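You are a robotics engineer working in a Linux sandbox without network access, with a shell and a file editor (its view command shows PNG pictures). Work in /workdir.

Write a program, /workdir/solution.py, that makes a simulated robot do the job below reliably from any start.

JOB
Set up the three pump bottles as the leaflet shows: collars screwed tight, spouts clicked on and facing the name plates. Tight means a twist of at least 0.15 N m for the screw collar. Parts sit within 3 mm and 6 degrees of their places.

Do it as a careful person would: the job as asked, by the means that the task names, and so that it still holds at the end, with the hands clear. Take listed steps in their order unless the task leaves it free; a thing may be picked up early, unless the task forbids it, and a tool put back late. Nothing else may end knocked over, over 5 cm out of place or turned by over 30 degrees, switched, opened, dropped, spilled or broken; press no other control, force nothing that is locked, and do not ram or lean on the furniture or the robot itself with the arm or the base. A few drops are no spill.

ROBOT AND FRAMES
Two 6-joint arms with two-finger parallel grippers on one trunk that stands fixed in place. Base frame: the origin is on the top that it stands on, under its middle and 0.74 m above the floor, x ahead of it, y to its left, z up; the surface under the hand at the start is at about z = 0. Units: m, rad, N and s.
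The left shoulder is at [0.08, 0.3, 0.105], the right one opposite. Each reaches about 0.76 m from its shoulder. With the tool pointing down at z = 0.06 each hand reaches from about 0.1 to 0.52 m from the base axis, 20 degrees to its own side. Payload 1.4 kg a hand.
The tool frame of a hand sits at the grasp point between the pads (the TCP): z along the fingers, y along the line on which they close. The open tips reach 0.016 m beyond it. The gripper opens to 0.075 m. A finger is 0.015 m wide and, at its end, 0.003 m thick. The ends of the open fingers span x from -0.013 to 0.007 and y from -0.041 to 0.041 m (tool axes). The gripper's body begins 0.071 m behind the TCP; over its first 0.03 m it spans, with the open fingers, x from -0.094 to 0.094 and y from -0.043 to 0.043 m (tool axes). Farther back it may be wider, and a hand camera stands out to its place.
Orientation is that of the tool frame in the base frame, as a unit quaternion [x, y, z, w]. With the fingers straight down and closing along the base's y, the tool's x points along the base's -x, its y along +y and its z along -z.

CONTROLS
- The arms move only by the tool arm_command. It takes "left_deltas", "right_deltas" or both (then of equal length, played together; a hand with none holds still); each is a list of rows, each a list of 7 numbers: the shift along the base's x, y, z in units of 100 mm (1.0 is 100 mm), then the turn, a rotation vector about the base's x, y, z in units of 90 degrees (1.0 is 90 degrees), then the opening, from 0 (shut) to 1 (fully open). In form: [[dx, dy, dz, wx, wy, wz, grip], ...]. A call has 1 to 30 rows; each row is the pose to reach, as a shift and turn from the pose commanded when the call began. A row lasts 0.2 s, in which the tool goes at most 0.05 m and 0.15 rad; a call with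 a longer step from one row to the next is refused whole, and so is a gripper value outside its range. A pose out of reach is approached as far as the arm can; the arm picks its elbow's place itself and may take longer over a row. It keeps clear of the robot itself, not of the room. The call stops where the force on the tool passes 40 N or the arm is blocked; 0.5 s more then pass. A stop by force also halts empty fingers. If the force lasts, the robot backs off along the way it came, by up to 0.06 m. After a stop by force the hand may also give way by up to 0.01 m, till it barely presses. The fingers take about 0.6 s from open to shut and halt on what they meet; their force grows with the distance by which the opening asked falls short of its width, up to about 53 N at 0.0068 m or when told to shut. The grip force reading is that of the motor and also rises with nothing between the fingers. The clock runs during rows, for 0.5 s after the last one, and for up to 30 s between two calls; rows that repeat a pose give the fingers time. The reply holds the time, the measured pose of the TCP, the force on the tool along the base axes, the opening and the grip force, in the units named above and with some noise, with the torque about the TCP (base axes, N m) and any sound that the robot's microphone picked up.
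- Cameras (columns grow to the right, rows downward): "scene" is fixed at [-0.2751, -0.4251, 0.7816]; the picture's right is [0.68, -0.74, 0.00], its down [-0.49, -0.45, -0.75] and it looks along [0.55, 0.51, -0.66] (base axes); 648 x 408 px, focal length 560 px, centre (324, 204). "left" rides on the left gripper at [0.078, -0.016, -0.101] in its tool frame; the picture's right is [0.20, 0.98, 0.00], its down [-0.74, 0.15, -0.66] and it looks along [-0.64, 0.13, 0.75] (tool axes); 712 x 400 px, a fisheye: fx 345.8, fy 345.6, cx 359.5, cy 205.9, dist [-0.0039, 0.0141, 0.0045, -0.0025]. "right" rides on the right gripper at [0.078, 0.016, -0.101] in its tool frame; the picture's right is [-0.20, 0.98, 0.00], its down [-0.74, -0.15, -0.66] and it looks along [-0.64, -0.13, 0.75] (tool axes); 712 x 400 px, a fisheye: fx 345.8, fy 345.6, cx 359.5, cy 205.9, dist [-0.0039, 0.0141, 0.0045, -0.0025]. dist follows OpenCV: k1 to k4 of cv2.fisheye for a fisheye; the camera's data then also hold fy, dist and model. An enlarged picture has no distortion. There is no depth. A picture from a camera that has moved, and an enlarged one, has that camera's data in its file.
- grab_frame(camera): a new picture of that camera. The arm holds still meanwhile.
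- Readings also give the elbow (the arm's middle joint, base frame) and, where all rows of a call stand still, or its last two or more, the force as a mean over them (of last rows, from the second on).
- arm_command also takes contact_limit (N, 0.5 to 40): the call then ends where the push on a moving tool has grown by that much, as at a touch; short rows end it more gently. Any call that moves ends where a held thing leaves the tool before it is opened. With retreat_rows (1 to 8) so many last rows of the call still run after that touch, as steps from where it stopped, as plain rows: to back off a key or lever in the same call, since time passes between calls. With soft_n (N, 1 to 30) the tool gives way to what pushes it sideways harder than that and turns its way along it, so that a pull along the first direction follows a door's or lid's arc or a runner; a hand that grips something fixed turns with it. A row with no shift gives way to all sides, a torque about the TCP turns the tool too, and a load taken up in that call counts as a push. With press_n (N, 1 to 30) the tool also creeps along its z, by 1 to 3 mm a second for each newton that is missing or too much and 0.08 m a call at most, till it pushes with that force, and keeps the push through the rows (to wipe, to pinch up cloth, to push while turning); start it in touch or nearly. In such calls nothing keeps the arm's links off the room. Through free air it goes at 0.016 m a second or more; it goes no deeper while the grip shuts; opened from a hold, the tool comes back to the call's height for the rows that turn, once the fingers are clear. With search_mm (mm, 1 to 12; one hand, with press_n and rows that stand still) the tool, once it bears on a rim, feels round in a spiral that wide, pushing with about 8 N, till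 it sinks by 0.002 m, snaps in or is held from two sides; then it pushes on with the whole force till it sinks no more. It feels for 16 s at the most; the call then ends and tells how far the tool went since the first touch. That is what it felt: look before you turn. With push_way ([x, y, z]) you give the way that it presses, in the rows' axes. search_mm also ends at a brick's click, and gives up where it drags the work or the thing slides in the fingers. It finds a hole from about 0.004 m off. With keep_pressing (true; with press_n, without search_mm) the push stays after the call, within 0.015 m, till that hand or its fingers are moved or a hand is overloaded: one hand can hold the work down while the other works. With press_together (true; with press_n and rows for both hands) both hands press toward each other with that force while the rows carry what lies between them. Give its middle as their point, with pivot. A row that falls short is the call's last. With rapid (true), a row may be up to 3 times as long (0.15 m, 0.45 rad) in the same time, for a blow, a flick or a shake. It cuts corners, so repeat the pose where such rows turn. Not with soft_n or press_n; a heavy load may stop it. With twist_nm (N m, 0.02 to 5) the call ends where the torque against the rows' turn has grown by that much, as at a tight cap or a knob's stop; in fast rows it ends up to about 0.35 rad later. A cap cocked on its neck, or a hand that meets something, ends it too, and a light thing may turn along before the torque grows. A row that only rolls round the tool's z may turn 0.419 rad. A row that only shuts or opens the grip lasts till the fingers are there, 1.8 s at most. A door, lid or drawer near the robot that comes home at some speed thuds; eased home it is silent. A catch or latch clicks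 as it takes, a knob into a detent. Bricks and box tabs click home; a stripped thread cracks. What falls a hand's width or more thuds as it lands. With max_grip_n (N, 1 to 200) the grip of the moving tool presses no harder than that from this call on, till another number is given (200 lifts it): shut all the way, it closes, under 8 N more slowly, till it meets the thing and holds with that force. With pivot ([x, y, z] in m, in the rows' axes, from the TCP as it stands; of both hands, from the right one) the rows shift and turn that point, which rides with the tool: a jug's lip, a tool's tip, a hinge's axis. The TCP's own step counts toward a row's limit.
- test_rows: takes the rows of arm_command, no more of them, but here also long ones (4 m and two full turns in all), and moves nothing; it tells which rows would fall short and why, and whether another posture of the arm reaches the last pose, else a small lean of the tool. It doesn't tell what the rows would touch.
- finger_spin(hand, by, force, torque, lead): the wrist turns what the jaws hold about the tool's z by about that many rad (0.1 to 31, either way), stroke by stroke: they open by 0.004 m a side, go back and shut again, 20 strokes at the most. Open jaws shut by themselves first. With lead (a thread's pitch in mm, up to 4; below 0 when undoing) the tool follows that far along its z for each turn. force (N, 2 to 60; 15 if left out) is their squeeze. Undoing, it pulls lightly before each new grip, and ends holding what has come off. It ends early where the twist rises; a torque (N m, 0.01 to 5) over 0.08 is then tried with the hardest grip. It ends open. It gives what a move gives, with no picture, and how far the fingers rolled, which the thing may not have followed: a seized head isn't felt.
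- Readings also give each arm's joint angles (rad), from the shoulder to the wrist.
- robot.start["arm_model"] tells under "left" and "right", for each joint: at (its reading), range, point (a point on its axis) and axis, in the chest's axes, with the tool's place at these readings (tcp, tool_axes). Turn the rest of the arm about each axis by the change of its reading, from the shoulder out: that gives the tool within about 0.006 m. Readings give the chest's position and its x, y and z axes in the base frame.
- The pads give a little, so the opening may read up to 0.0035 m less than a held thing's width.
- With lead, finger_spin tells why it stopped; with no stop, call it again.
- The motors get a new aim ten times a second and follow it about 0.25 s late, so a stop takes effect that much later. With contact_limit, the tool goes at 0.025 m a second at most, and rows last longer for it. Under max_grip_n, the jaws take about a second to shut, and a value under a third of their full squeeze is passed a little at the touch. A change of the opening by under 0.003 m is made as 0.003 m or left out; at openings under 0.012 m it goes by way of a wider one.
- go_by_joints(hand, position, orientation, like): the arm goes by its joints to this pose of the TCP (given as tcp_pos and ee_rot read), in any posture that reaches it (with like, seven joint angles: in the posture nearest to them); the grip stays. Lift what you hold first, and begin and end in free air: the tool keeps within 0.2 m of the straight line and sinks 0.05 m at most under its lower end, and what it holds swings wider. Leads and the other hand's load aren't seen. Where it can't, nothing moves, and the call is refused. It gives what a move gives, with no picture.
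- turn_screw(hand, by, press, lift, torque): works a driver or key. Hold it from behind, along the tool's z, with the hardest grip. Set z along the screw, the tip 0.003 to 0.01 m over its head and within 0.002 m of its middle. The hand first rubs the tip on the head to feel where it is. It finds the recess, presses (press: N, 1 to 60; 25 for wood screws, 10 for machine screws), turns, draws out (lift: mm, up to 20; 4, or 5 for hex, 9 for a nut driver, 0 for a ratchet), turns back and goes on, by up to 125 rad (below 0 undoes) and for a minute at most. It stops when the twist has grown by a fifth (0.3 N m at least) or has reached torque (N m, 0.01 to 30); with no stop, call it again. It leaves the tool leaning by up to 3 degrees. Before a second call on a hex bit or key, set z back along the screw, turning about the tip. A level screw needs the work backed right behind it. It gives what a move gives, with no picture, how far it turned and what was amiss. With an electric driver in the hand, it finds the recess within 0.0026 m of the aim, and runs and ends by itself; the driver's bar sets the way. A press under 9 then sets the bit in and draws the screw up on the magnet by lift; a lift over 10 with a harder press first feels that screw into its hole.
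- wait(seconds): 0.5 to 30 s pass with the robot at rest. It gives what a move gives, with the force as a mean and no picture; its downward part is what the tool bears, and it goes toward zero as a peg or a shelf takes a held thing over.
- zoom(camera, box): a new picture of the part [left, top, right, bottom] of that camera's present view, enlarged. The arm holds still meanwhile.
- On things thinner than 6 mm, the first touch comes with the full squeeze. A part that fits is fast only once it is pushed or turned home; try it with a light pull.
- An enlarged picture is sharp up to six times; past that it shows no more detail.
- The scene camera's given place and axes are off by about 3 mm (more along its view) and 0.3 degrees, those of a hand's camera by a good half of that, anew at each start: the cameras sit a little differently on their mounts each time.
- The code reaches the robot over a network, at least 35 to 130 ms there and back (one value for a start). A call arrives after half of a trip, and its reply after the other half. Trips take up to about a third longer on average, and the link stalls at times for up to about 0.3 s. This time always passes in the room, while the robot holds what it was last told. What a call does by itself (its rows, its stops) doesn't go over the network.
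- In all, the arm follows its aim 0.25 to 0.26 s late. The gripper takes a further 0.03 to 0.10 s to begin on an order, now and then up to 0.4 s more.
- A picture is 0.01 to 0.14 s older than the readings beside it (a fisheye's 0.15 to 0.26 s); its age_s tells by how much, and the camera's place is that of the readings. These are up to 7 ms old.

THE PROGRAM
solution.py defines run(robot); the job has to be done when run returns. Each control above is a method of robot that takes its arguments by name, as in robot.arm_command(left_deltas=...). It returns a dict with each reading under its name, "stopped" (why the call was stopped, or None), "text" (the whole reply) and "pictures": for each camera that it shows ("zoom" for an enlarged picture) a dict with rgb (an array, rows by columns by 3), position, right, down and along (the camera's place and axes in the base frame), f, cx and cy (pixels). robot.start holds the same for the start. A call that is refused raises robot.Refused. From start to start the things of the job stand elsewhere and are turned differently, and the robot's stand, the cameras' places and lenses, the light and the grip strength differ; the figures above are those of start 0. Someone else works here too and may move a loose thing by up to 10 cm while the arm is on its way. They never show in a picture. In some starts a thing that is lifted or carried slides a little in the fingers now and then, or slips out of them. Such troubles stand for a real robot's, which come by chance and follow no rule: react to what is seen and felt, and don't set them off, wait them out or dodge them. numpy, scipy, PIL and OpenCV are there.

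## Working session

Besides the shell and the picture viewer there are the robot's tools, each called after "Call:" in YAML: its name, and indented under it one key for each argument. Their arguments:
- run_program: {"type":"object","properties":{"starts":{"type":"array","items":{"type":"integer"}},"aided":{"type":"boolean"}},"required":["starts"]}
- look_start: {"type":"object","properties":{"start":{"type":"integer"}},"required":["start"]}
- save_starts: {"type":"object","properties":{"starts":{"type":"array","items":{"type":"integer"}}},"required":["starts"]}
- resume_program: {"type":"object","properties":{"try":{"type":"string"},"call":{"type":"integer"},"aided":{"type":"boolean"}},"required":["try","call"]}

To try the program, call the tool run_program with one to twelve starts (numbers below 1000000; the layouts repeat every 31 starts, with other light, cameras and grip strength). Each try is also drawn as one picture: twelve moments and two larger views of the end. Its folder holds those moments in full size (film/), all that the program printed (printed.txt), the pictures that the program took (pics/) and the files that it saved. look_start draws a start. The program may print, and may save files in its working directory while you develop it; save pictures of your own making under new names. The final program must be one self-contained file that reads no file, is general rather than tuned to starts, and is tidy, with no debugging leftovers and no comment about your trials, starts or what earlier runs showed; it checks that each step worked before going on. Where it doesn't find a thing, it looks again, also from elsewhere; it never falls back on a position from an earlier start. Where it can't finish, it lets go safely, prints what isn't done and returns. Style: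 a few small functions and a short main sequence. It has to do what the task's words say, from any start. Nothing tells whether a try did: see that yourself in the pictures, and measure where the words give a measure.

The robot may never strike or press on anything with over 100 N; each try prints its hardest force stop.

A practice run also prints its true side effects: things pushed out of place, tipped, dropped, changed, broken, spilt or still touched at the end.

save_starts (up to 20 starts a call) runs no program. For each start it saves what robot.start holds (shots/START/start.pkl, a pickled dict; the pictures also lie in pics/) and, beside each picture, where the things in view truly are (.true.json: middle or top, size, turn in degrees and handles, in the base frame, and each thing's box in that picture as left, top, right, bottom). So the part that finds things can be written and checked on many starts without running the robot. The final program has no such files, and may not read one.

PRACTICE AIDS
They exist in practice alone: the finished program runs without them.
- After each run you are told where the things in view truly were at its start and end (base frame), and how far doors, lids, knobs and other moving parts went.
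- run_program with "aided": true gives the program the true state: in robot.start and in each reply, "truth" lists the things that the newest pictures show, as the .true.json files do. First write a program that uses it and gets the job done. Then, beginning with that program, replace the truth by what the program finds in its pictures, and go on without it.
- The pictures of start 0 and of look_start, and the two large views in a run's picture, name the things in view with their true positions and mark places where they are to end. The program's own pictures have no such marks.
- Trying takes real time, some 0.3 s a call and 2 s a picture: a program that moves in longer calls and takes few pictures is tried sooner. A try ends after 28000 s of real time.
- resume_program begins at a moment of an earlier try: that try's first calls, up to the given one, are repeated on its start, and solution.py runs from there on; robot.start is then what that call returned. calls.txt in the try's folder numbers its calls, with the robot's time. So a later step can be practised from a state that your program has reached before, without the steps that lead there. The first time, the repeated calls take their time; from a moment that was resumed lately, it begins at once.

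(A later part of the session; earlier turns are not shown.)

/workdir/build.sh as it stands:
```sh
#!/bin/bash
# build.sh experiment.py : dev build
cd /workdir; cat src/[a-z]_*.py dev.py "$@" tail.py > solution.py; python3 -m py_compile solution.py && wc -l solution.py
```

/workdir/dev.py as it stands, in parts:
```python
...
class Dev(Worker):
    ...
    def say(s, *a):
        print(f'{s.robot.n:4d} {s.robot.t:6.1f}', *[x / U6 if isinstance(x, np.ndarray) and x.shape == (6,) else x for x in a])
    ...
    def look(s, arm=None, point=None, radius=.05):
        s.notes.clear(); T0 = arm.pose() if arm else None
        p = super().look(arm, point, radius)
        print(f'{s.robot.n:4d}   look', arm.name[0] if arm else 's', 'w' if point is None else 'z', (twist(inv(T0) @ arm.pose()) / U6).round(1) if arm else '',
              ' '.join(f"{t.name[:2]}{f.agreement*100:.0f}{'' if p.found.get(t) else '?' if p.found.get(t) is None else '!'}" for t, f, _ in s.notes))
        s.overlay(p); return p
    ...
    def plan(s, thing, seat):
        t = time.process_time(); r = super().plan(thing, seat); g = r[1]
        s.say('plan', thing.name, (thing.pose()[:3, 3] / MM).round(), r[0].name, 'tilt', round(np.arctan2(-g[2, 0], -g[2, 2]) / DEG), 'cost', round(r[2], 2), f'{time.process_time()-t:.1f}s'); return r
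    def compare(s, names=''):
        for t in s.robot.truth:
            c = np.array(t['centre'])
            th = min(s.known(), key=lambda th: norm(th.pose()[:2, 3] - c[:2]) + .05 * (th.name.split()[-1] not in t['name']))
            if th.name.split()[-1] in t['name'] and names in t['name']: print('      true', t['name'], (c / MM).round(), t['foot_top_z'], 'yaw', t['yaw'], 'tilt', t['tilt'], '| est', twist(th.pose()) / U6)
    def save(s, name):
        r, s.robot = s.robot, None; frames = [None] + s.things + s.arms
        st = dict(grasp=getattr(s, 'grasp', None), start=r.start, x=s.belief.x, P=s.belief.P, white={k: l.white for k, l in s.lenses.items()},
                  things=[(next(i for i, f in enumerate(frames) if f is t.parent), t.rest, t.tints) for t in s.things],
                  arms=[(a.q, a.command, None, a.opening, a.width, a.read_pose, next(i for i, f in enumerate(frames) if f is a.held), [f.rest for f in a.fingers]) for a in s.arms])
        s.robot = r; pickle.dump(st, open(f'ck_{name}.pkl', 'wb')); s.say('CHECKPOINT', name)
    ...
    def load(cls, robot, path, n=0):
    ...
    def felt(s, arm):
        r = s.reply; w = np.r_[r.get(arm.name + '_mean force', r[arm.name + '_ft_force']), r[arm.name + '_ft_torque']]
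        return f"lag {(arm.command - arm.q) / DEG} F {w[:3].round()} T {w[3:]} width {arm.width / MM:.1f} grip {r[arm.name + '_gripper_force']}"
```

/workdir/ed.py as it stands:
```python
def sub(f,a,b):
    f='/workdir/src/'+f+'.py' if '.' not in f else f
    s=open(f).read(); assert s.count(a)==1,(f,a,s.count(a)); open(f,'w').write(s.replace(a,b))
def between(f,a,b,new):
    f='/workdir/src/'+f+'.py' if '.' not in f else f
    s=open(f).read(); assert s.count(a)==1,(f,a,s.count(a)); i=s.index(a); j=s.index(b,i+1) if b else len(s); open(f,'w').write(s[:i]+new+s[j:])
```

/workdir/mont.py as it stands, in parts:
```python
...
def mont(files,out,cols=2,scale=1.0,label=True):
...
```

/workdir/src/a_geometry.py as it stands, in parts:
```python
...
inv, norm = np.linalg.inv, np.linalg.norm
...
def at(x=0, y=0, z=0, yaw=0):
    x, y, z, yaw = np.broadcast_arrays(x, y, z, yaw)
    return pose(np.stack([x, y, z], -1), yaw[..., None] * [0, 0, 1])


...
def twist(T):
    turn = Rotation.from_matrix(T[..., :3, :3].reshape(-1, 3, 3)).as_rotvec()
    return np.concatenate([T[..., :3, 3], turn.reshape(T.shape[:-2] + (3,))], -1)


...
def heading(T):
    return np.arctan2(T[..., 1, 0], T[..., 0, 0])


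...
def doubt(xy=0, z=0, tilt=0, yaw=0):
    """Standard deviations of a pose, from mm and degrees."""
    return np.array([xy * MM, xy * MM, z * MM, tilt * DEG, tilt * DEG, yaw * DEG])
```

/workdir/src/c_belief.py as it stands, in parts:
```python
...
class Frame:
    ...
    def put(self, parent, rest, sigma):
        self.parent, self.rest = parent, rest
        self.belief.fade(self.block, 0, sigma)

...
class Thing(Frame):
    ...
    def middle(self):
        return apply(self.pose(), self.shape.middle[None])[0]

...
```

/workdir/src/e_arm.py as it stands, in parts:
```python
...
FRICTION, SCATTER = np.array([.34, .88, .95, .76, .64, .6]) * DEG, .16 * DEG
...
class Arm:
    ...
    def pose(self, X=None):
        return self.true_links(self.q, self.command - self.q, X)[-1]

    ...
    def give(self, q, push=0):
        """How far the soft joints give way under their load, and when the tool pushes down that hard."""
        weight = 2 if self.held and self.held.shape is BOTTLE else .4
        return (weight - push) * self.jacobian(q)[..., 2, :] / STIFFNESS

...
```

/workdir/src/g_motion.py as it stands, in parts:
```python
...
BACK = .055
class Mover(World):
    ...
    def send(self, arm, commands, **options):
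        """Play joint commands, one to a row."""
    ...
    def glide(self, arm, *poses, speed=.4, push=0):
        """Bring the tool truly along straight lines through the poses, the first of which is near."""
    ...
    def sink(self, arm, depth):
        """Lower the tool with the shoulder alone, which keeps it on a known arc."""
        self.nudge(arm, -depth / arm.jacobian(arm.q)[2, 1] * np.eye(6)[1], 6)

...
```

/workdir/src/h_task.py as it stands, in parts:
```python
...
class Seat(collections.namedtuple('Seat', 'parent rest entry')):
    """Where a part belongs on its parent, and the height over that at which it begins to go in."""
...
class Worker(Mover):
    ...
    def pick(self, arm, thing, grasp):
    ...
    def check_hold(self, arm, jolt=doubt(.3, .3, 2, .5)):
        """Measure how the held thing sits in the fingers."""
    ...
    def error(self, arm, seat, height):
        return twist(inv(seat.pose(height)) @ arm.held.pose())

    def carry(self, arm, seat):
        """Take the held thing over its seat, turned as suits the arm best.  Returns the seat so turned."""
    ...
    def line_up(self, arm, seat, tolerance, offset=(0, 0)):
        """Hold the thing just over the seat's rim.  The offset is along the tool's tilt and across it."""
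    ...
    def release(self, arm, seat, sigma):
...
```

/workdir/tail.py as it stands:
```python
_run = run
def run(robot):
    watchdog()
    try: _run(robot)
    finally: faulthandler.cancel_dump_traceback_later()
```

Call:
resume_program:
  try: "runs/017_start7"
  call: 316
  aided: true

```text
start 7: the program ran to its end; ended at 649 s after 68 calls; force stops 0; side effects: pump collar is still touched; picture: runs/018_start7/film.png
truly, at the start (base frame, m): blue square bottle middle [0.175, -0.174, 0.052], turned 12.0 degrees; white pump middle [0.42, 0.214, 0.072], turned 93.0 degrees; blue name plate middle [0.361, 0.139, 0.024], turned -87.0 degrees; cream square bottle middle [0.451, -0.023, 0.052], turned 163.0 degrees; white pump middle [0.358, 0.211, 0.072], turned 93.0 degrees; cream name plate middle [0.299, 0.136, 0.024], turned -87.0 degrees; red square bottle middle [0.289, -0.33, 0.052], turned 94.0 degrees; white pump middle [0.296, 0.208, 0.072], turned 93.0 degrees; red name plate middle [0.423, 0.142, 0.024], turned -87.0 degrees; screw collar middle [0.131, -0.015, 0.008], turned 103.0 degrees; pump spout middle [0.158, 0.184, 0.011], turned 120.0 degrees; screw collar middle [0.127, 0.062, 0.008], turned -85.0 degrees; pump spout middle [0.235, -0.08, 0.011], turned 124.0 degrees; screw collar middle [0.487, 0.118, 0.008], turned -75.0 degrees; pump spout middle [0.352, -0.238, 0.011], turned 23.0 degrees; medium hair roller middle [0.363, 0.311, 0.031], turned 90.0 degrees
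truly, at the end (base frame, m): blue square bottle middle [0.358, 0.033, 0.06], turned -93.0 degrees; white pump middle [0.35, -0.115, 0.086], turned 23.0 degrees; blue name plate middle [0.362, 0.139, 0.024], turned -87.0 degrees; cream square bottle middle [0.354, -0.041, 0.06], turned 178.0 degrees; white pump middle [0.353, -0.041, 0.086], turned 73.0 degrees; cream name plate middle [0.3, 0.136, 0.024], turned -87.0 degrees; red square bottle middle [0.351, -0.116, 0.06], turned 175.0 degrees; white pump middle [0.357, 0.033, 0.086], turned 104.0 degrees; red name plate middle [0.423, 0.142, 0.024], turned -87.0 degrees; screw collar middle [0.131, -0.015, 0.008], turned 103.0 degrees; pump spout middle [0.158, 0.184, 0.011], turned 120.0 degrees; screw collar middle [0.351, -0.116, 0.109], turned -122.0 degrees; pump spout middle [0.235, -0.08, 0.011], turned 124.0 degrees; screw collar middle [0.487, 0.118, 0.008], turned -75.0 degrees; pump spout middle [0.352, -0.238, 0.011], turned 23.0 degrees; bottle caddy middle [0.341, -0.04, 0.017], turned -93.0 degrees
 4.] T [-0.02  0.12  0.42] width 31.0 grip 19.3
 367   look r w [-0.   0.4  0.2  0.  -0.   0.1] tr82 fi95 fi88 tr97 ra88 bo88 bo98 bo95 pu85 pu82 pu71 co75 co89 co88 sp47! sp82 na83
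 367  618.2 settle [-1.38 -1.06 -0.01 -0.11 -0.05 -0.  ] [0.0, 0.0, 0.0, -0.38, 0.0, 0.0]
 368  620.8 settle [ 1.99  0.56  0.16  0.38 -0.41  0.3 ] [0.0, 0.0, 0.0, 0.46, 0.0, 0.0]
 369  622.4 settle [ 1.26  0.25  0.47  0.23 -0.33  0.36] [0.0, 0.0, 0.0, 0.0, 0.0, 1.56]
 370  623.9 settle [-1.29 -0.82  0.4  -0.15  0.57 -1.03] [0.0, 0.0, 0.0, -0.35, 0.0, 0.0]
 371  625.5 settle [-0.25 -0.24  0.6   0.06  0.47 -1.11] [0.0, 0.0, 0.0, 0.0, 0.0, 0.0]
 372   look r w [-0.   0.3  0.1 -0.   0.  -0. ] tr81 fi91 fi86 tr98 ra88 bo86 bo95 bo95 pu93 pu74 pu63 co73 co91 co90 sp56 sp82 na77
 372  625.5 settle [-0.53 -0.25  0.46  0.07  0.45 -1.09] [0.0, 0.0, 0.0, 0.0, 0.0, 0.0]
 372  625.5 height [  -0.08   -0.51   93.18   -0.9     1.55 -104.99]
      [('red sq', [0.354, -0.115, 0.06], 178.0), ('screw ', [0.354, -0.115, 0.109], -111.0), ('bottle', [0.34, -0.04, 0.017], -90.0)]
 373  628.1 gripped lag [-0.21  0.58 -0.57 -0.76 -0.59  0.63] F [-4. -1. -1.] T [-0.12  0.01  0.01] width 30.4 grip 34.6
 374  630.5 turned lag [ 0.04 -0.55  1.32 -0.59  1.06  2.72] F [7. 2. 5.] T [-0.06  0.14  0.4 ] width 31.0 grip 36.9
 375  633.1 turned lag [ 0.35 -0.65  1.34 -0.09  1.68  3.15] F [7. 2. 5.] T [-0.03  0.07  0.47] width 31.0 grip 37.3
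 379   look r w [-0.3  0.4  0.2 -0.  -0.  -0. ] tr82 fi89 fi88 tr99 ra89 bo91 bo98 bo95 pu88 pu79 pu67 co71 co86 co88 sp54 sp81 na81
 379  638.5 settle [-0.41 -1.52  0.14  0.15 -0.08  0.13] [0.0, 0.0, 0.0, 0.0, -0.43, -1.27]
 380  641.1 settle [-0.12  0.1   1.1   0.23 -0.06  1.35] [0.0, 0.0, 0.0, 0.0, 0.0, 0.0]
 381   look r w [ 0.3 -0.2  0.1  0.1 -0.   0.1] tr81 fi93 fi88 tr97 ra90 bo93 bo98 bo98 pu83 pu67 pu66 co73 co90 co88 sp45! sp83 na82
 381  641.1 settle [ 0.24 -0.2   0.92  0.26 -0.12  1.26] [0.0, 0.0, 0.0, 0.0, 0.0, 0.0]
 381  641.1 height [  -0.05   -0.43   93.18   -0.89    1.52 -104.99]
      [('red sq', [0.354, -0.115, 0.06], 178.0), ('screw ', [0.354, -0.115, 0.109], -115.0), ('bottle', [0.34, -0.04, 0.017], -90.0)]
 382  643.5 gripped lag [-0.2   0.74 -0.69  0.15 -0.92 -0.52] F [-6. -2. -1.] T [-0.02 -0.07 -0.05] width 30.4 grip 57.5
 383  645.9 turned lag [ 0.01 -0.2   1.09 -0.98  1.    4.94] F [7. 1. 6.] T [-0.1   0.14  0.85] width 30.4 grip 57.6
 384  648.7 turned lag [ 0.08 -0.56  1.41 -0.65  1.92  5.2 ] F [7. 1. 5.] T [-0.04  0.18  0.88] width 30.1 grip 56.2
```

```bash
cd /workdir && cat runs/018_start7/printed.txt | cut -c1-170 | grep -v "settle\|look" | head -52
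```

```text
 317    0.0 height [  -0.44   -0.6    95.61   -0.49    1.76 -104.98]
      [('red sq', [0.354, -0.115, 0.06], 178.0), ('screw ', [0.354, -0.115, 0.111], 141.0), ('bottle', [0.34, -0.04, 0.017], -90.0)]
 319  520.5 gripped lag [-0.36  0.7  -0.88  0.6  -0.67 -0.46] F [-5. -1. -2.] T [ 0.01 -0.08 -0.01] width 31.6 grip 6.2
 321  527.0 turned lag [ 0.18  1.   -0.56  1.02  0.97  0.41] F [-5. -5.  0.] T [0.14 0.03 0.12] width 31.6 grip 5.9
 328  539.0 height [  -0.35   -0.58   94.34   -0.7     1.42 -104.99]
      [('red sq', [0.354, -0.115, 0.06], 178.0), ('screw ', [0.354, -0.115, 0.11], 22.0), ('bottle', [0.34, -0.04, 0.017], -90.0)]
 329  541.9 gripped lag [-0.22  0.75 -0.8   0.6  -0.68 -0.15] F [-5. -2. -2.] T [ 0.01 -0.05 -0.02] width 31.6 grip 7.1
 331  548.1 turned lag [ 0.23  0.92 -0.22  1.    0.88  1.15] F [-4. -5.  0.] T [0.12 0.01 0.19] width 31.6 grip 6.7
 337  558.3 height [  -0.29   -0.57   93.27   -0.84    1.47 -104.99]
      [('red sq', [0.354, -0.115, 0.06], 178.0), ('screw ', [0.354, -0.115, 0.109], -106.0), ('bottle', [0.34, -0.04, 0.017], -90.0)]
 338  562.0 gripped lag [-0.22  0.93 -1.01 -0.83 -0.45 -0.14] F [-6. -2. -1.] T [-0.06 -0.09  0.05] width 31.0 grip 11.5
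 340  568.2 turned lag [ 0.31  0.99 -0.56  1.54  0.66  1.64] F [-5. -5. -0.] T [0.05 0.01 0.24] width 31.3 grip 10.5
 348  581.5 height [  -0.14   -0.51   93.14   -1.      1.57 -104.99]
      [('red sq', [0.354, -0.115, 0.06], 178.0), ('screw ', [0.354, -0.115, 0.109], -109.0), ('bottle', [0.34, -0.04, 0.017], -90.0)]
 348  581.5 CHECKPOINT s3
 349  584.5 gripped lag [-0.13  0.76 -0.58  0.68 -0.72 -0.07] F [-4. -1. -1.] T [-0.06 -0.11  0.  ] width 30.7 grip 13.3
 350  586.7 turned lag [ 0.35 -0.47  0.9  -0.23  1.01  1.38] F [7. 2. 5.] T [-0.02  0.08  0.21] width 31.3 grip 12.6
 351  589.4 turned lag [ 0.27 -0.58  1.11 -0.33  0.95  1.63] F [6. 2. 4.] T [-0.05  0.09  0.24] width 31.3 grip 11.9
 352  591.8 turned lag [ 0.34 -0.55  0.98  0.49  1.18  2.02] F [6. 2. 3.] T [0.04 0.01 0.32] width 31.3 grip 11.4
 359  602.0 height [  -0.13   -0.51   92.97   -1.16    1.5  -104.99]
      [('red sq', [0.354, -0.115, 0.06], 178.0), ('screw ', [0.354, -0.115, 0.109], -110.0), ('bottle', [0.34, -0.04, 0.017], -90.0)]
 359  602.0 CHECKPOINT s4
 360  605.0 gripped lag [-0.18  0.82 -0.99  0.47 -0.67 -0.25] F [-5. -1. -2.] T [-0.02 -0.06 -0.04] width 30.7 grip 18.0
 361  607.2 turned lag [ 0.31 -0.57  1.29 -0.55  0.88  1.36] F [6. 2. 5.] T [0.   0.04 0.21] width 31.3 grip 20.4
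 362  609.8 turned lag [ 0.37 -0.62  1.26 -0.05  1.33  1.93] F [7. 2. 4.] T [0.02 0.07 0.28] width 31.3 grip 20.5
 363  612.2 turned lag [ 0.25 -0.62  1.16  0.36  1.13  2.43] F [6. 2. 4.] T [-0.02  0.12  0.42] width 31.0 grip 19.3
 372  625.5 height [  -0.08   -0.51   93.18   -0.9     1.55 -104.99]
      [('red sq', [0.354, -0.115, 0.06], 178.0), ('screw ', [0.354, -0.115, 0.109], -111.0), ('bottle', [0.34, -0.04, 0.017], -90.0)]
 373  628.1 gripped lag [-0.21  0.58 -0.57 -0.76 -0.59  0.63] F [-4. -1. -1.] T [-0.12  0.01  0.01] width 30.4 grip 34.6
 374  630.5 turned lag [ 0.04 -0.55  1.32 -0.59  1.06  2.72] F [7. 2. 5.] T [-0.06  0.14  0.4 ] width 31.0 grip 36.9
 375  633.1 turned lag [ 0.35 -0.65  1.34 -0.09  1.68  3.15] F [7. 2. 5.] T [-0.03  0.07  0.47] width 31.0 grip 37.3
 381  641.1 height [  -0.05   -0.43   93.18   -0.89    1.52 -104.99]
      [('red sq', [0.354, -0.115, 0.06], 178.0), ('screw ', [0.354, -0.115, 0.109], -115.0), ('bottle', [0.34, -0.04, 0.017], -90.0)]
 382  643.5 gripped lag [-0.2   0.74 -0.69  0.15 -0.92 -0.52] F [-6. -2. -1.] T [-0.02 -0.07 -0.05] width 30.4 grip 57.5
 383  645.9 turned lag [ 0.01 -0.2   1.09 -0.98  1.    4.94] F [7. 1. 6.] T [-0.1   0.14  0.85] width 30.4 grip 57.6
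 384  648.7 turned lag [ 0.08 -0.56  1.41 -0.65  1.92  5.2 ] F [7. 1. 5.] T [-0.04  0.18  0.88] width 30.1 grip 56.2
```

```bash
cd /workdir && cat > x8.py <<'EOF'
def run(robot):
    w = Dev.load(robot, '/workdir/runs/018_start7/ck_s4.pkl', 359)
    try:
        c = next(c for c in w.collars if c.parent is not None); p = c.parent; b = p.parent; arm = w.arms[1]
        w.glide(arm, arm.pose(), arm.pose() @ at(z=-BACK))
        c.put(b, at(z=.0931), doubt(.2, .2, .2, 0)); p.put(b, at(z=.016), doubt(.4, .2, .3, 0)); w.look(arm); w.look(arm, c.middle(), .05)
        seat = Seat(p, at(z=.114, yaw=heading(inv(p.pose()) @ w.tray.pose()) + np.pi), .010)
        s = min(w.spouts, key=lambda c: w.plan(c, seat)[2])
        arm, grasp, cost = w.plan(s, seat)
        w.pick(arm, s, grasp); seat = w.carry(arm, seat); w.compare('spout')
        w.line_up(arm, seat, doubt(.3, 1, 1, 1.5)); w.compare('spout'); w.save('spout_over')
        for k in range(3):
            w.sink(arm, .005); w.say('sunk', w.error(arm, seat, 0), w.felt(arm)); w.check_hold(arm); w.say('seen', w.error(arm, seat, 0)); w.compare('spout')
        w.save('spout_on')
        q = arm.q
        for push in (4, 8, 12, 16, 20, 24, 28):
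            goal = arm.q + arm.give(arm.q, push) + FRICTION * np.sign(arm.give(arm.q, push) - arm.give(arm.q)) * 0
            w.send(arm, arm.command + np.linspace(0, 1.5, 7)[1:, None].clip(0, 1) * (goal - arm.command))
            w.say('push', push, w.error(arm, seat, 0), w.felt(arm)); w.check_hold(arm); w.say('seen', w.error(arm, seat, 0)); w.compare('spout')
        w.release(arm, seat, doubt(.5, 3, 2, 5)); w.look(arm, s.middle(), .05); w.say('sits', twist(inv(seat.pose()) @ s.pose())); w.compare('spout'); w.compare('pump')
    except Exception:
        traceback.print_exc(file=sys.stdout)
EOF
python3 - <<'EOF'
from ed import *
sub('dev.py', """            if th.name.split()[-1] in t['name'] and names in t['name']: print(""", """            if th.name.split()[-1] in t['name'] and names in t['name'] and (c[2] > .03 or names not in ('spout', 'collar')): print(""")
EOF
./build.sh x8.py
```

```text
1250 solution.py
```

Call:
resume_program:
  try: "runs/018_start7"
  call: 359
  aided: true

```text
start 7: the program ran to its end; ended at 659 s after 43 calls; force stops 0; side effects: none; picture: runs/019_start7/film.png
truly, at the start (base frame, m): blue square bottle middle [0.175, -0.174, 0.052], turned 12.0 degrees; white pump middle [0.42, 0.214, 0.072], turned 93.0 degrees; blue name plate middle [0.361, 0.139, 0.024], turned -87.0 degrees; cream square bottle middle [0.451, -0.023, 0.052], turned 163.0 degrees; white pump middle [0.358, 0.211, 0.072], turned 93.0 degrees; cream name plate middle [0.299, 0.136, 0.024], turned -87.0 degrees; red square bottle middle [0.289, -0.33, 0.052], turned 94.0 degrees; white pump middle [0.296, 0.208, 0.072], turned 93.0 degrees; red name plate middle [0.423, 0.142, 0.024], turned -87.0 degrees; screw collar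 middle [0.131, -0.015, 0.008], turned 103.0 degrees; pump spout middle [0.158, 0.184, 0.011], turned 120.0 degrees; screw collar middle [0.127, 0.062, 0.008], turned -85.0 degrees; pump spout middle [0.235, -0.08, 0.011], turned 124.0 degrees; screw collar middle [0.487, 0.118, 0.008], turned -75.0 degrees; pump spout middle [0.352, -0.238, 0.011], turned 23.0 degrees; medium hair roller middle [0.363, 0.311, 0.031], turned 90.0 degrees
truly, at the end (base frame, m): blue square bottle middle [0.353, 0.034, 0.06], turned -90.0 degrees; white pump middle [0.353, -0.115, 0.086], turned 28.0 degrees; blue name plate middle [0.362, 0.139, 0.024], turned -87.0 degrees; cream square bottle middle [0.353, -0.04, 0.06], turned -179.0 degrees; white pump middle [0.353, -0.041, 0.086], turned 76.0 degrees; cream name plate middle [0.3, 0.136, 0.024], turned -87.0 degrees; red square bottle middle [0.354, -0.115, 0.06], turned 178.0 degrees; white pump middle [0.353, 0.035, 0.086], turned 107.0 degrees; red name plate middle [0.423, 0.142, 0.024], turned -87.0 degrees; screw collar middle [0.131, -0.015, 0.008], turned 103.0 degrees; pump spout middle [0.158, 0.184, 0.011], turned 120.0 degrees; screw collar middle [0.354, -0.115, 0.109], turned -109.0 degrees; pump spout middle [0.235, -0.08, 0.011], turned 124.0 degrees; screw collar middle [0.487, 0.118, 0.008], turned -75.0 degrees; pump spout middle [0.339, -0.115, 0.149], turned -90.0 degrees; large hair roller middle [0.235, 0.445, 0.031], turned 90.0 degrees
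-0. 17.] T [-0.03 -0.1  -0.04] width 24.5 grip 37.1
 393   look r z [ 0.  0. -0. -0. -0. -0.] fi25! fi89 tr7? bo47? bo12? pu16! pu19? co11! sp90
 393  648.3 in hand [-1.18 -0.26 -0.28 -0.19 -1.78  0.  ]
 393  648.3 seen [ 0.46  1.59 -2.06  1.12 -2.56 -0.31]
      true pump spout [ 339. -115.  149.] [0.137, 0.161] yaw -90.0 tilt 2 | est [ 351.41 -114.74  135.54    4.02    2.39  179.37]
 394  650.7 push 24 [ 1.28  1.78 -5.05  1.47 -3.01 -0.34] lag [-0.04  5.16  4.61  5.13 -0.55 -0.29] F [-2. -1. 20.] T [-0.01 -0.06 -0.03] width 24.5 grip 36.9
 395   look r z [ 0.  0. -0. -0. -0. -0.] fi22! fi90 tr12? bo27? bo18? pu6! co13! sp90
 395  650.7 in hand [-1.23 -0.23 -0.17 -0.42 -1.5   0.08]
 395  650.7 seen [ 1.18  1.73 -4.93  1.24 -2.72 -0.26]
      true pump spout [ 339. -115.  149.] [0.137, 0.161] yaw -90.0 tilt 2 | est [ 350.69 -114.9   132.67    4.28    2.59  179.41]
 396  653.1 push 28 [ 1.54  2.58 -8.15  1.48 -3.3  -0.24] lag [ 0.09  6.06  5.37  5.68 -0.45 -0.07] F [-0.  0. 24.] T [-0.06 -0.07  0.02] width 24.5 grip 37.5
 397   look r z [ 0.  0. -0. -0. -0. -0.] fi12! fi88 tr6? bo17? bo26? pu6! co12! sp89
 397  653.1 in hand [-1.1  -0.4  -0.36 -0.34 -1.3   0.13]
 397  653.1 seen [ 1.63  2.44 -8.33  1.55 -3.1  -0.17]
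      true pump spout [ 339. -115.  149.] [0.138, 0.161] yaw -90.0 tilt 1 | est [ 350.23 -115.62  129.28    4.87    3.07  179.47]
 401   look r w [-0.  -0.2 -0.4 -0.   0.1 -0.1] tr78 fi27! fi88 tr89 ra97 bo96 bo90 bo81 pu95 pu75 pu69 co76 co69 sp75 na96 na91
 402   look r z [ 0.2  0.1 -0.  -0.   0.   0. ] fi14! fi65 bo59 bo84 pu43? co74 sp86
 402  658.4 sits [ 0.24 -0.02  1.04 -0.41 -2.13 -0.44]
      true pump spout [ 339. -115.  149.] [0.138, 0.16] yaw -90.0 tilt 0 | est [ 351.64 -113.05  138.61    3.44   -0.01  179.26]
      true white pump [ 353. -115.   86.] [0.024, 0.148] yaw 28.0 tilt 0 | est [ 351.75 -113.89   23.58   -0.27    0.37   89.7 ]
      true white pump [353. -41.  86.] [0.024, 0.148] yaw 76.0 tilt 0 | est [351.96 -38.25  24.17   0.11  -0.08 -14.5 ]
      true white pump [353.  35.  86.] [0.024, 0.148] yaw 107.0 tilt 0 | est [352.43  35.93  24.24  -0.03  -0.    14.5 ]
      true pump spout [158. 184.  11.] [0.0, 0.023] yaw 120.0 tilt 0 | est [145.67 179.77   0.17  -0.02  -0.07  30.33]
      true pump spout [235. -80.  11.] [0.0, 0.023] yaw 124.0 tilt 0 | est [222.12 -84.78   0.25   0.06  -0.13  33.81]
      true pump spout [ 339. -115.  149.] [0.138, 0.16] yaw -90.0 tilt 0 | est [ 351.64 -113.05  138.61    3.44   -0.01  179.26]
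```

```bash
cd /workdir && cat runs/019_start7/printed.txt | cut -c1-190 | head -84; cat mont.py
```

```text
 361   look r w [ 0.2  0.1  0.1 -0.  -0.   0. ] tr79 fi95 fi87 tr94 ra95 bo88 bo95 bo100 pu72 pu73 pu78 co79 co84 co89 sp60 sp81 na79
 362   look r z [-0.  -0.1 -0.  -0.   0.1  0.1] fi95 fi100 tr75 ra97 bo81 bo73 pu85 pu62 co89 co97 na95
 362  604.4 plan spout [ 345. -223.    0.] right tilt 20 cost 1.57 0.1s
 362  604.4 plan spout [146. 179.   0.] left tilt -45 cost inf 0.2s
 362  604.4 plan spout [222. -85.   0.] left tilt -45 cost inf 0.2s
 362  604.4 plan spout [ 345. -223.    0.] right tilt 20 cost 1.57 0.1s
 364   look r w [ 0.2  0.1  0.2  0.2  0.2 -0.1] tr75 fi96 fi84 tr100 ra46? bo89 pu80 co72 co60 sp72 sp76 sp82
 365   look r z [-0.  -0.1 -0.   0.   0.   0. ] fi94 fi89 tr99 sp75 sp88
 367   look r w [-0.1  0.   0.4 -0.  -0.1 -0.1] tr73 fi92 fi84 tr96 bo62 co38! sp69 sp89 sp59
 367  612.7 settle [ 0.98 -0.24 -0.31  0.11  0.07 -0.02] [0.0, 0.0, 0.0, 0.0, 0.0, 0.0]
 369   look r z [ 0.1 -0.1 -0.2 -0.1  0.   0.1] fi87 fi99 tr94 ra22? co91 co40! sp90 sp97
 369  614.9 in hand [-0.91  0.24  0.46  0.15 -1.77  0.09]
 371   look r z [-0.2 -0.3 -0.   0.1  0.  -0.1] fi64 fi70 tr91 ra30? bo76 co84 co66 sp92 sp92 sp33?
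 371  617.9 in hand [-0.97  0.5   0.46  0.58 -1.64  0.18]
 373   look r w [-0.5 -0.4 -0.7 -0.2  0.  -0. ] tr78? fi49! fi86 ra94 bo91 bo86 bo86 pu96 pu78 pu79 co83 co75 sp34! na87
 374   look r z [ 0.3  0.   0.1 -0.   0.   0.1] fi14! fi45! tr100 bo46? bo91 pu81 pu48? co68 sp92
 374  623.7 in hand [-0.86 -0.43 -0.1   0.33 -1.56 -0.03]
      true pump spout [ 339. -116.  173.] [0.161, 0.185] yaw -90.0 tilt 1 | est [ 352.06 -113.77   23.6    -0.19    0.14   89.7 ]
 376   look s z  tr100 bo26? bo56 pu91 pu46? co72 sp66
 377   look r z [-0.1 -0.   0.  -0.  -0.   0. ] fi11! fi48! tr95 bo30? bo92 pu74 pu54 co80 sp89
 377  627.2 in hand [-0.29 -0.59  0.21  0.62 -2.01 -0.06]
 377  627.2 settle [-0.63 -0.29  1.26  0.55 -1.42 -0.23] [0.0, 0.0, 0.0, 0.0, 0.0, 0.0]
      true pump spout [ 338. -115.  164.] [0.152, 0.176] yaw -90.0 tilt 1 | est [ 351.79 -113.44  152.85    1.01    0.64  179.52]
 377  627.2 CHECKPOINT spout_over
 378  630.1 sunk [ 0.41 -0.34  9.86  0.48 -1.02 -0.19] lag [ 0.42  1.04  0.35 -0.48  0.72  0.57] F [-0. -1.  2.] T [0.01 0.1  0.06] width 24.8 grip 36.9
 379   look r z [-0.  -0.1  0.2  0.  -0.   0. ] fi50 fi54 tr92 bo28? bo93 pu76 pu40? co76 sp88
 379  630.1 in hand [-0.61 -0.38  0.39  0.41 -2.21 -0.16]
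 379  630.1 seen [ 0.03 -0.1   9.9   0.27 -1.22 -0.31]
      true pump spout [ 339. -115.  158.] [0.147, 0.17] yaw -90.0 tilt 1 | est [ 351.9  -114.01   23.58   -0.32    0.33   89.72]
 380  633.0 sunk [-0.62 -0.78  4.79  0.84 -1.9  -0.4 ] lag [ 0.36  1.    0.34 -0.47  0.62  0.45] F [-1. -2.  2.] T [0.04 0.02 0.05] width 24.8 grip 37.8
 381   look r z [-0.2 -0.1  0.   0.  -0.   0. ] fi54 fi85 tr88 bo28? bo90 pu71 pu32? co82 sp86
 381  633.0 in hand [-0.45 -0.25  0.06  0.2  -1.91 -0.07]
 381  633.0 seen [-0.71 -0.62  4.5   0.64 -1.59 -0.31]
      true pump spout [ 339. -114.  153.] [0.142, 0.165] yaw -90.0 tilt 1 | est [ 351.89 -113.98   23.58   -0.32    0.33   89.72]
 382  635.9 sunk [-0.73 -0.35  1.47  0.99 -2.05 -0.25] lag [ 0.39  1.4   0.24 -0.47  0.63  0.54] F [-2. -3.  2.] T [ 0.04 -0.01  0.02] width 24.8 grip 37.5
 383   look r z [ 0.   0.  -0.1 -0.  -0.   0. ] fi32! fi66 tr89 bo27? bo80 pu69 pu28? co78 sp89
 383  635.9 in hand [-0.64 -0.42  0.05  0.08 -1.91 -0.22]
 383  635.9 seen [-0.86 -0.59  1.53  0.84 -2.02 -0.43]
      true pump spout [ 340. -114.  151.] [0.139, 0.162] yaw -90.0 tilt 2 | est [ 351.89 -113.97   23.58   -0.31    0.33   89.72]
 383  635.9 CHECKPOINT spout_on
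 384  638.3 push 4 [-0.57 -1.26  1.62  0.83 -1.89 -0.33] lag [ 0.03  0.95  0.63  0.9  -0.08 -0.01] F [-1. -1.  3.] T [ 0.07 -0.03  0.04] width 24.8 grip 37.7
 385   look r z [ 0.1 -0.3 -0.2  0.  -0.  -0. ] fi29! fi61 tr80 bo16? bo44? pu48! pu35? co70 sp91
 385  638.3 in hand [-0.82 -0.38 -0.06  0.04 -1.9  -0.08]
 385  638.3 seen [-0.59 -0.89  1.64  0.83 -1.87 -0.19]
      true pump spout [ 339. -114.  151.] [0.139, 0.162] yaw -90.0 tilt 2 | est [ 351.87 -113.97   23.59   -0.32    0.33   89.72]
 386  640.8 push 8 [-0.56 -0.49  1.1   0.9  -2.07 -0.37] lag [ 0.06  1.61  1.64  1.7  -0.14 -0.17] F [-0. -1.  6.] T [ 0.04 -0.1  -0.02] width 24.8 grip 37.4
 387   look r z [-0.3 -0.2 -0.1  0.  -0.   0. ] fi18! fi55 tr92 bo25? bo92 pu72 pu28? co87 sp89
 387  640.8 in hand [-0.81 -0.45 -0.2  -0.03 -1.63  0.08]
 387  640.8 seen [-0.93 -0.39  1.12  0.84 -1.8  -0.24]
      true pump spout [ 339. -114.  151.] [0.139, 0.162] yaw -90.0 tilt 2 | est [ 351.87 -113.96   23.59   -0.31    0.33   89.72]
 388  643.4 push 12 [-0.25 -0.4   0.21  0.97 -1.88 -0.19] lag [-0.04  2.71  2.21  2.8  -0.3  -0.17] F [-1. -1.  9.] T [ 0.04 -0.04  0.02] width 24.8 grip 37.2
 389   look r z [ 0.   0.  -0.1 -0.  -0.   0. ] fi35! fi78 tr68 bo29? bo62 pu36! pu12? co44! sp87
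 389  643.4 in hand [-1.02 -0.28 -0.23  0.04 -1.79  0.2 ]
 389  643.4 seen [-0.39 -0.26  0.26  1.01 -2.02 -0.07]
      true pump spout [ 339. -114.  150.] [0.139, 0.162] yaw -90.0 tilt 2 | est [ 351.86 -113.96   23.59   -0.31    0.33   89.72]
 390  645.8 push 16 [-0.34  1.33 -0.51  1.12 -2.25 -0.19] lag [ 0.13  3.62  3.13  3.57 -0.29 -0.06] F [-1. -1. 14.] T [-0.02 -0.01 -0.04] width 24.8 grip 37.1
 391   look r z [-0.1 -0.1  0.  -0.  -0.  -0. ] fi15! fi50 tr18? bo78 bo9? pu20! pu28? co29! sp91
 391  645.8 in hand [-1.03 -0.53 -0.47 -0.02 -1.66  0.01]
 391  645.8 seen [-0.49  1.16 -0.74  1.06 -2.09 -0.32]
      true pump spout [ 339. -115.  150.] [0.138, 0.162] yaw -90.0 tilt 2 | est [ 351.86 -113.95   23.59   -0.32    0.33   89.7 ]
   [392 arm_command] heard: snap
 392  648.3 push 20 [ 0.56  1.38 -2.27  1.29 -2.43 -0.3 ] lag [ 0.01  4.4   3.95  4.33 -0.42 -0.22] F [-0. -0. 17.] T [-0.03 -0.1  -0.04] width 24.5 grip 37.1
 393   look r z [ 0.  0. -0. -0. -0. -0.] fi25! fi89 tr7? bo47? bo12? pu16! pu19? co11! sp90
 393  648.3 in hand [-1.18 -0.26 -0.28 -0.19 -1.78  0.  ]
 393  648.3 seen [ 0.46  1.59 -2.06  1.12 -2.56 -0.31]
      true pump spout [ 339. -115.  149.] [0.137, 0.161] yaw -90.0 tilt 2 | est [ 351.41 -114.74  135.54    4.02    2.39  179.37]
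 394  650.7 push 24 [ 1.28  1.78 -5.05  1.47 -3.01 -0.34] lag [-0.04  5.16  4.61  5.13 -0.55 -0.29] F [-2. -1. 20.] T [-0.01 -0.06 -0.03] width 24.5 grip 36.9
 395   look r z [ 0.  0. -0. -0. -0. -0.] fi22! fi90 tr12? bo27? bo18? pu6! co13! sp90
 395  650.7 in hand [-1.23 -0.23 -0.17 -0.42 -1.5   0.08]
 395  650.7 seen [ 1.18  1.73 -4.93  1.24 -2.72 -0.26]
      true pump spout [ 339. -115.  149.] [0.137, 0.161] yaw -90.0 tilt 2 | est [ 350.69 -114.9   132.67    4.28    2.59  179.41]
 396  653.1 push 28 [ 1.54  2.58 -8.15  1.48 -3.3  -0.24] lag [ 0.09  6.06  5.37  5.68 -0.45 -0.07] F [-0.  0. 24.] T [-0.06 -0.07  0.02] width 24.5 grip 37.5
 397   look r z [ 0.  0. -0. -0. -0. -0.] fi12! fi88 tr6? bo17? bo26? pu6! co12! sp89
 397  653.1 in hand [-1.1  -0.4  -0.36 -0.34 -1.3   0.13]
 397  653.1 seen [ 1.63  2.44 -8.33  1.55 -3.1  -0.17]
      true pump spout [ 339. -115.  149.] [0.138, 0.161] yaw -90.0 tilt 1 | est [ 350.23 -115.62  129.28    4.87    3.07  179.47]
 401   look r w [-0.  -0.2 -0.4 -0.   0.1 -0.1] tr78 fi27! fi88 tr89 ra97 bo96 bo90 bo81 pu95 pu75 pu69 co76 co69 sp75 na96 na91
 402   look r z [ 0.2  0.1 -0.  -0.   0.   0. ] fi14! fi65 bo59 bo84 pu43? co74 sp86
 402  658.4 sits [ 0.24 -0.02  1.04 -0.41 -2.13 -0.44]
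      true pump spout [ 339. -115.  149.] [0.138, 0.16] yaw -90.0 tilt 0 | est [ 351.64 -113.05  138.61    3.44   -0.01  179.26]
      true white pump [ 353. -115.   86.] [0.024, 0.148] yaw 28.0 tilt 0 | est [ 351.75 -113.89   23.58   -0.27    0.37   89.7 ]
      true white pump [353. -41.  86.] [0.024, 0.148] yaw 76.0 tilt 0 | est [351.96 -38.25  24.17   0.11  -0.08 -14.5 ]
      true white pump [353.  35.  86.] [0.024, 0.148] yaw 107.0 tilt 0 | est [352.43  35.93  24.24  -0.03  -0.    14.5 ]
      true pump spout [158. 184.  11.] [0.0, 0.023] yaw 120.0 tilt 0 | est [145.67 179.77   0.17  -0.02  -0.07  30.33]
import sys, cv2, numpy as np
def mont(files,out,cols=2,scale=1.0,label=True):
    ims=[cv2.imread(f) if isinstance(f,str) else f for f in files]
    ims=[cv2.resize(i,None,fx=scale,fy=scale,interpolation=cv2.INTER_AREA if scale<1 else cv2.INTER_CUBIC) for i in ims]
    h=max(i.shape[0] for i in ims); w=max(i.shape[1] for i in ims)
    rows=(len(ims)+cols-1)//cols
    M=np.zeros((rows*h,cols*w,3),np.uint8)
    for k,i in enumerate(ims):
        i=i.copy()
        if label and isinstance(files[k],str): cv2.putText(i,'/'.join(files[k].split('/')[-3:]).replace('/pics','').replace('.png',''),(3,14),0,0.45,(0,255,255),1)
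        M[k//cols*h:k//cols*h+i.shape[0],k%cols*w:k%cols*w+i.shape[1]]=i
    cv2.imwrite(out,M)
if __name__=='__main__':
    mont(sys.argv[4:],sys.argv[1],int(sys.argv[2]),float(sys.argv[3]))
```

```bash
cd /workdir/runs/019_start7 && python3 ../../mont.py /tmp/m.png 3 0.62 o0369.jpg o0374.jpg o0376.jpg o0377.jpg o0383.jpg o0402.jpg
```

```text
(no output)
```

View /tmp/m.png

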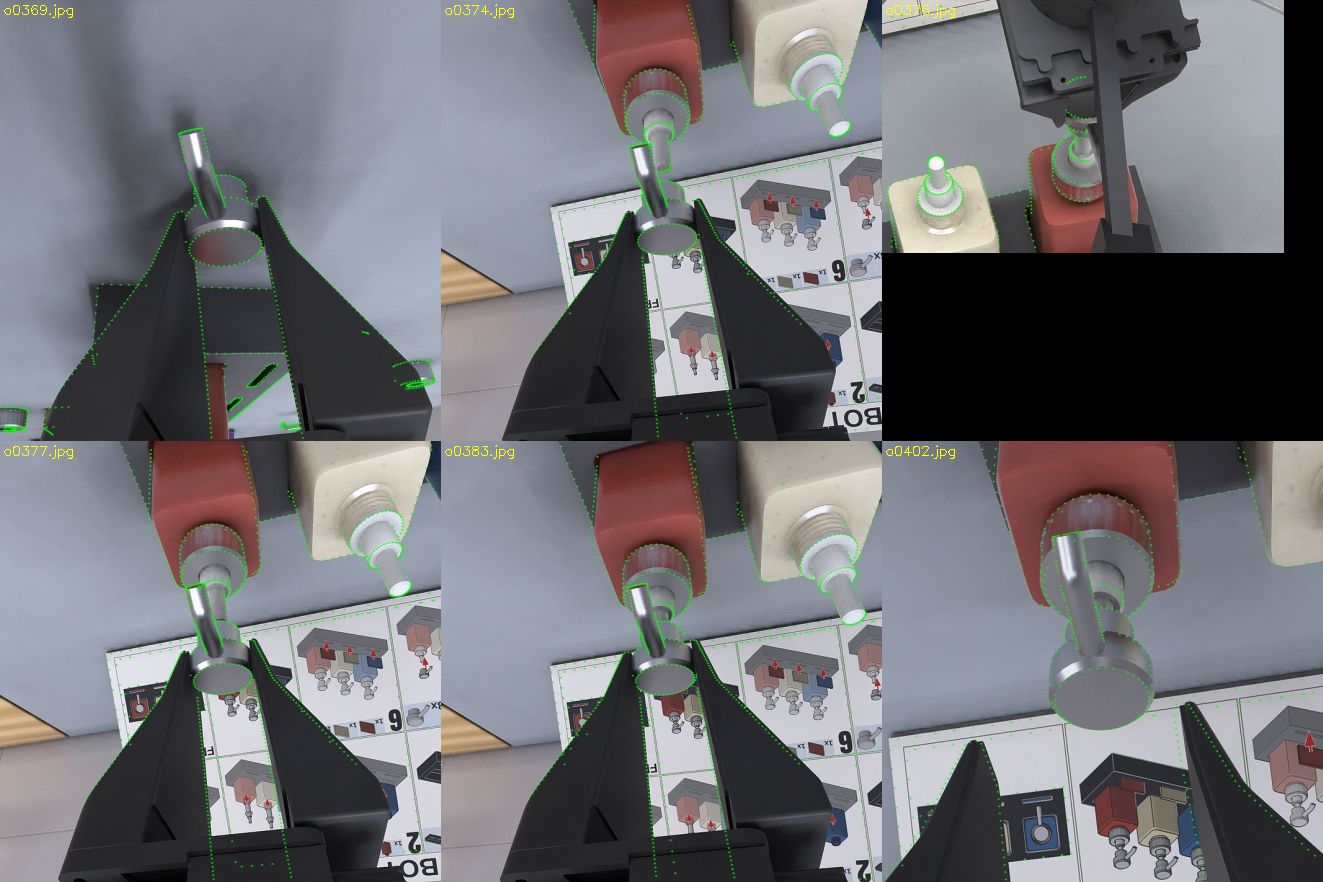

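```bash
cd /workdir/runs/019_start7 && python3 - <<'EOF'
import cv2, numpy as np, sys
sys.path.insert(0,'/workdir')
from mont import mont
ims=[cv2.imread(f'o0{n}.jpg') for n in (369,371,374,402)]
print([i.shape for i in ims])
mont([ims[0][280:640,180:640],ims[1][280:640,180:640],ims[2][280:640,180:640],ims[3][350:710,100:640]],'/tmp/m.png',2,1.3)
EOF
python3 - <<'EOF'
import pickle, numpy as np
np.set_printoptions(precision=2,suppress=True,linewidth=200)
for f in ('018_start7/ck_s4','019_start7/ck_spout_over','019_start7/ck_spout_on'):
    st=pickle.load(open(f'/workdir/runs/{f}.pkl','rb')); x=st['x']; s=np.sqrt(np.diag(st['P'])); U=np.array([1e-3]*3+[np.pi/180]*3)
    o=54
    print(f); 
    for k,n in enumerate(['wobble','f+','f-','cam']): print('  ',n,x[o+30+6*k:o+36+6*k]/U,s[o+30+6*k:o+36+6*k]/U)
EOF
```

```text
[(712, 712, 3), (712, 712, 3), (712, 712, 3), (712, 712, 3)]
018_start7/ck_s4
   wobble [ 0.13  0.32 -0.04  0.08 -0.07  0.04] [0.17 0.16 0.16 0.04 0.04 0.04]
   f+ [ 0.08 -0.43  0.    0.    0.    0.  ] [0.07 0.07 0.   0.   0.   0.  ]
   f- [-0.07  0.36  0.    0.    0.    0.  ] [0.07 0.07 0.   0.   0.   0.  ]
   cam [ 0.18  0.45  2.8   0.14 -0.06  0.09] [0.12 0.07 0.17 0.03 0.04 0.02]
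019_start7/ck_spout_over
   wobble [ 0.12 -0.12 -0.17 -0.13 -0.01  0.04] [0.26 0.26 0.19 0.07 0.07 0.06]
   f+ [ 0.1  -0.42  0.    0.    0.    0.  ] [0.07 0.06 0.   0.   0.   0.  ]
   f- [-0.09  0.4   0.    0.    0.    0.  ] [0.07 0.07 0.   0.   0.   0.  ]
   cam [ 0.25  0.43  2.9   0.14 -0.08  0.08] [0.11 0.07 0.13 0.03 0.04 0.01]
019_start7/ck_spout_on
   wobble [-0.04 -0.22 -0.07 -0.14 -0.03  0.07] [0.25 0.25 0.18 0.07 0.07 0.06]
   f+ [ 0.07 -0.43  0.    0.    0.    0.  ] [0.07 0.06 0.   0.   0.   0.  ]
   f- [-0.06  0.42  0.    0.    0.    0.  ] [0.07 0.06 0.   0.   0.   0.  ]
   cam [ 0.16  0.44  2.93  0.15 -0.05  0.07] [0.1  0.07 0.12 0.03 0.03 0.01]
```

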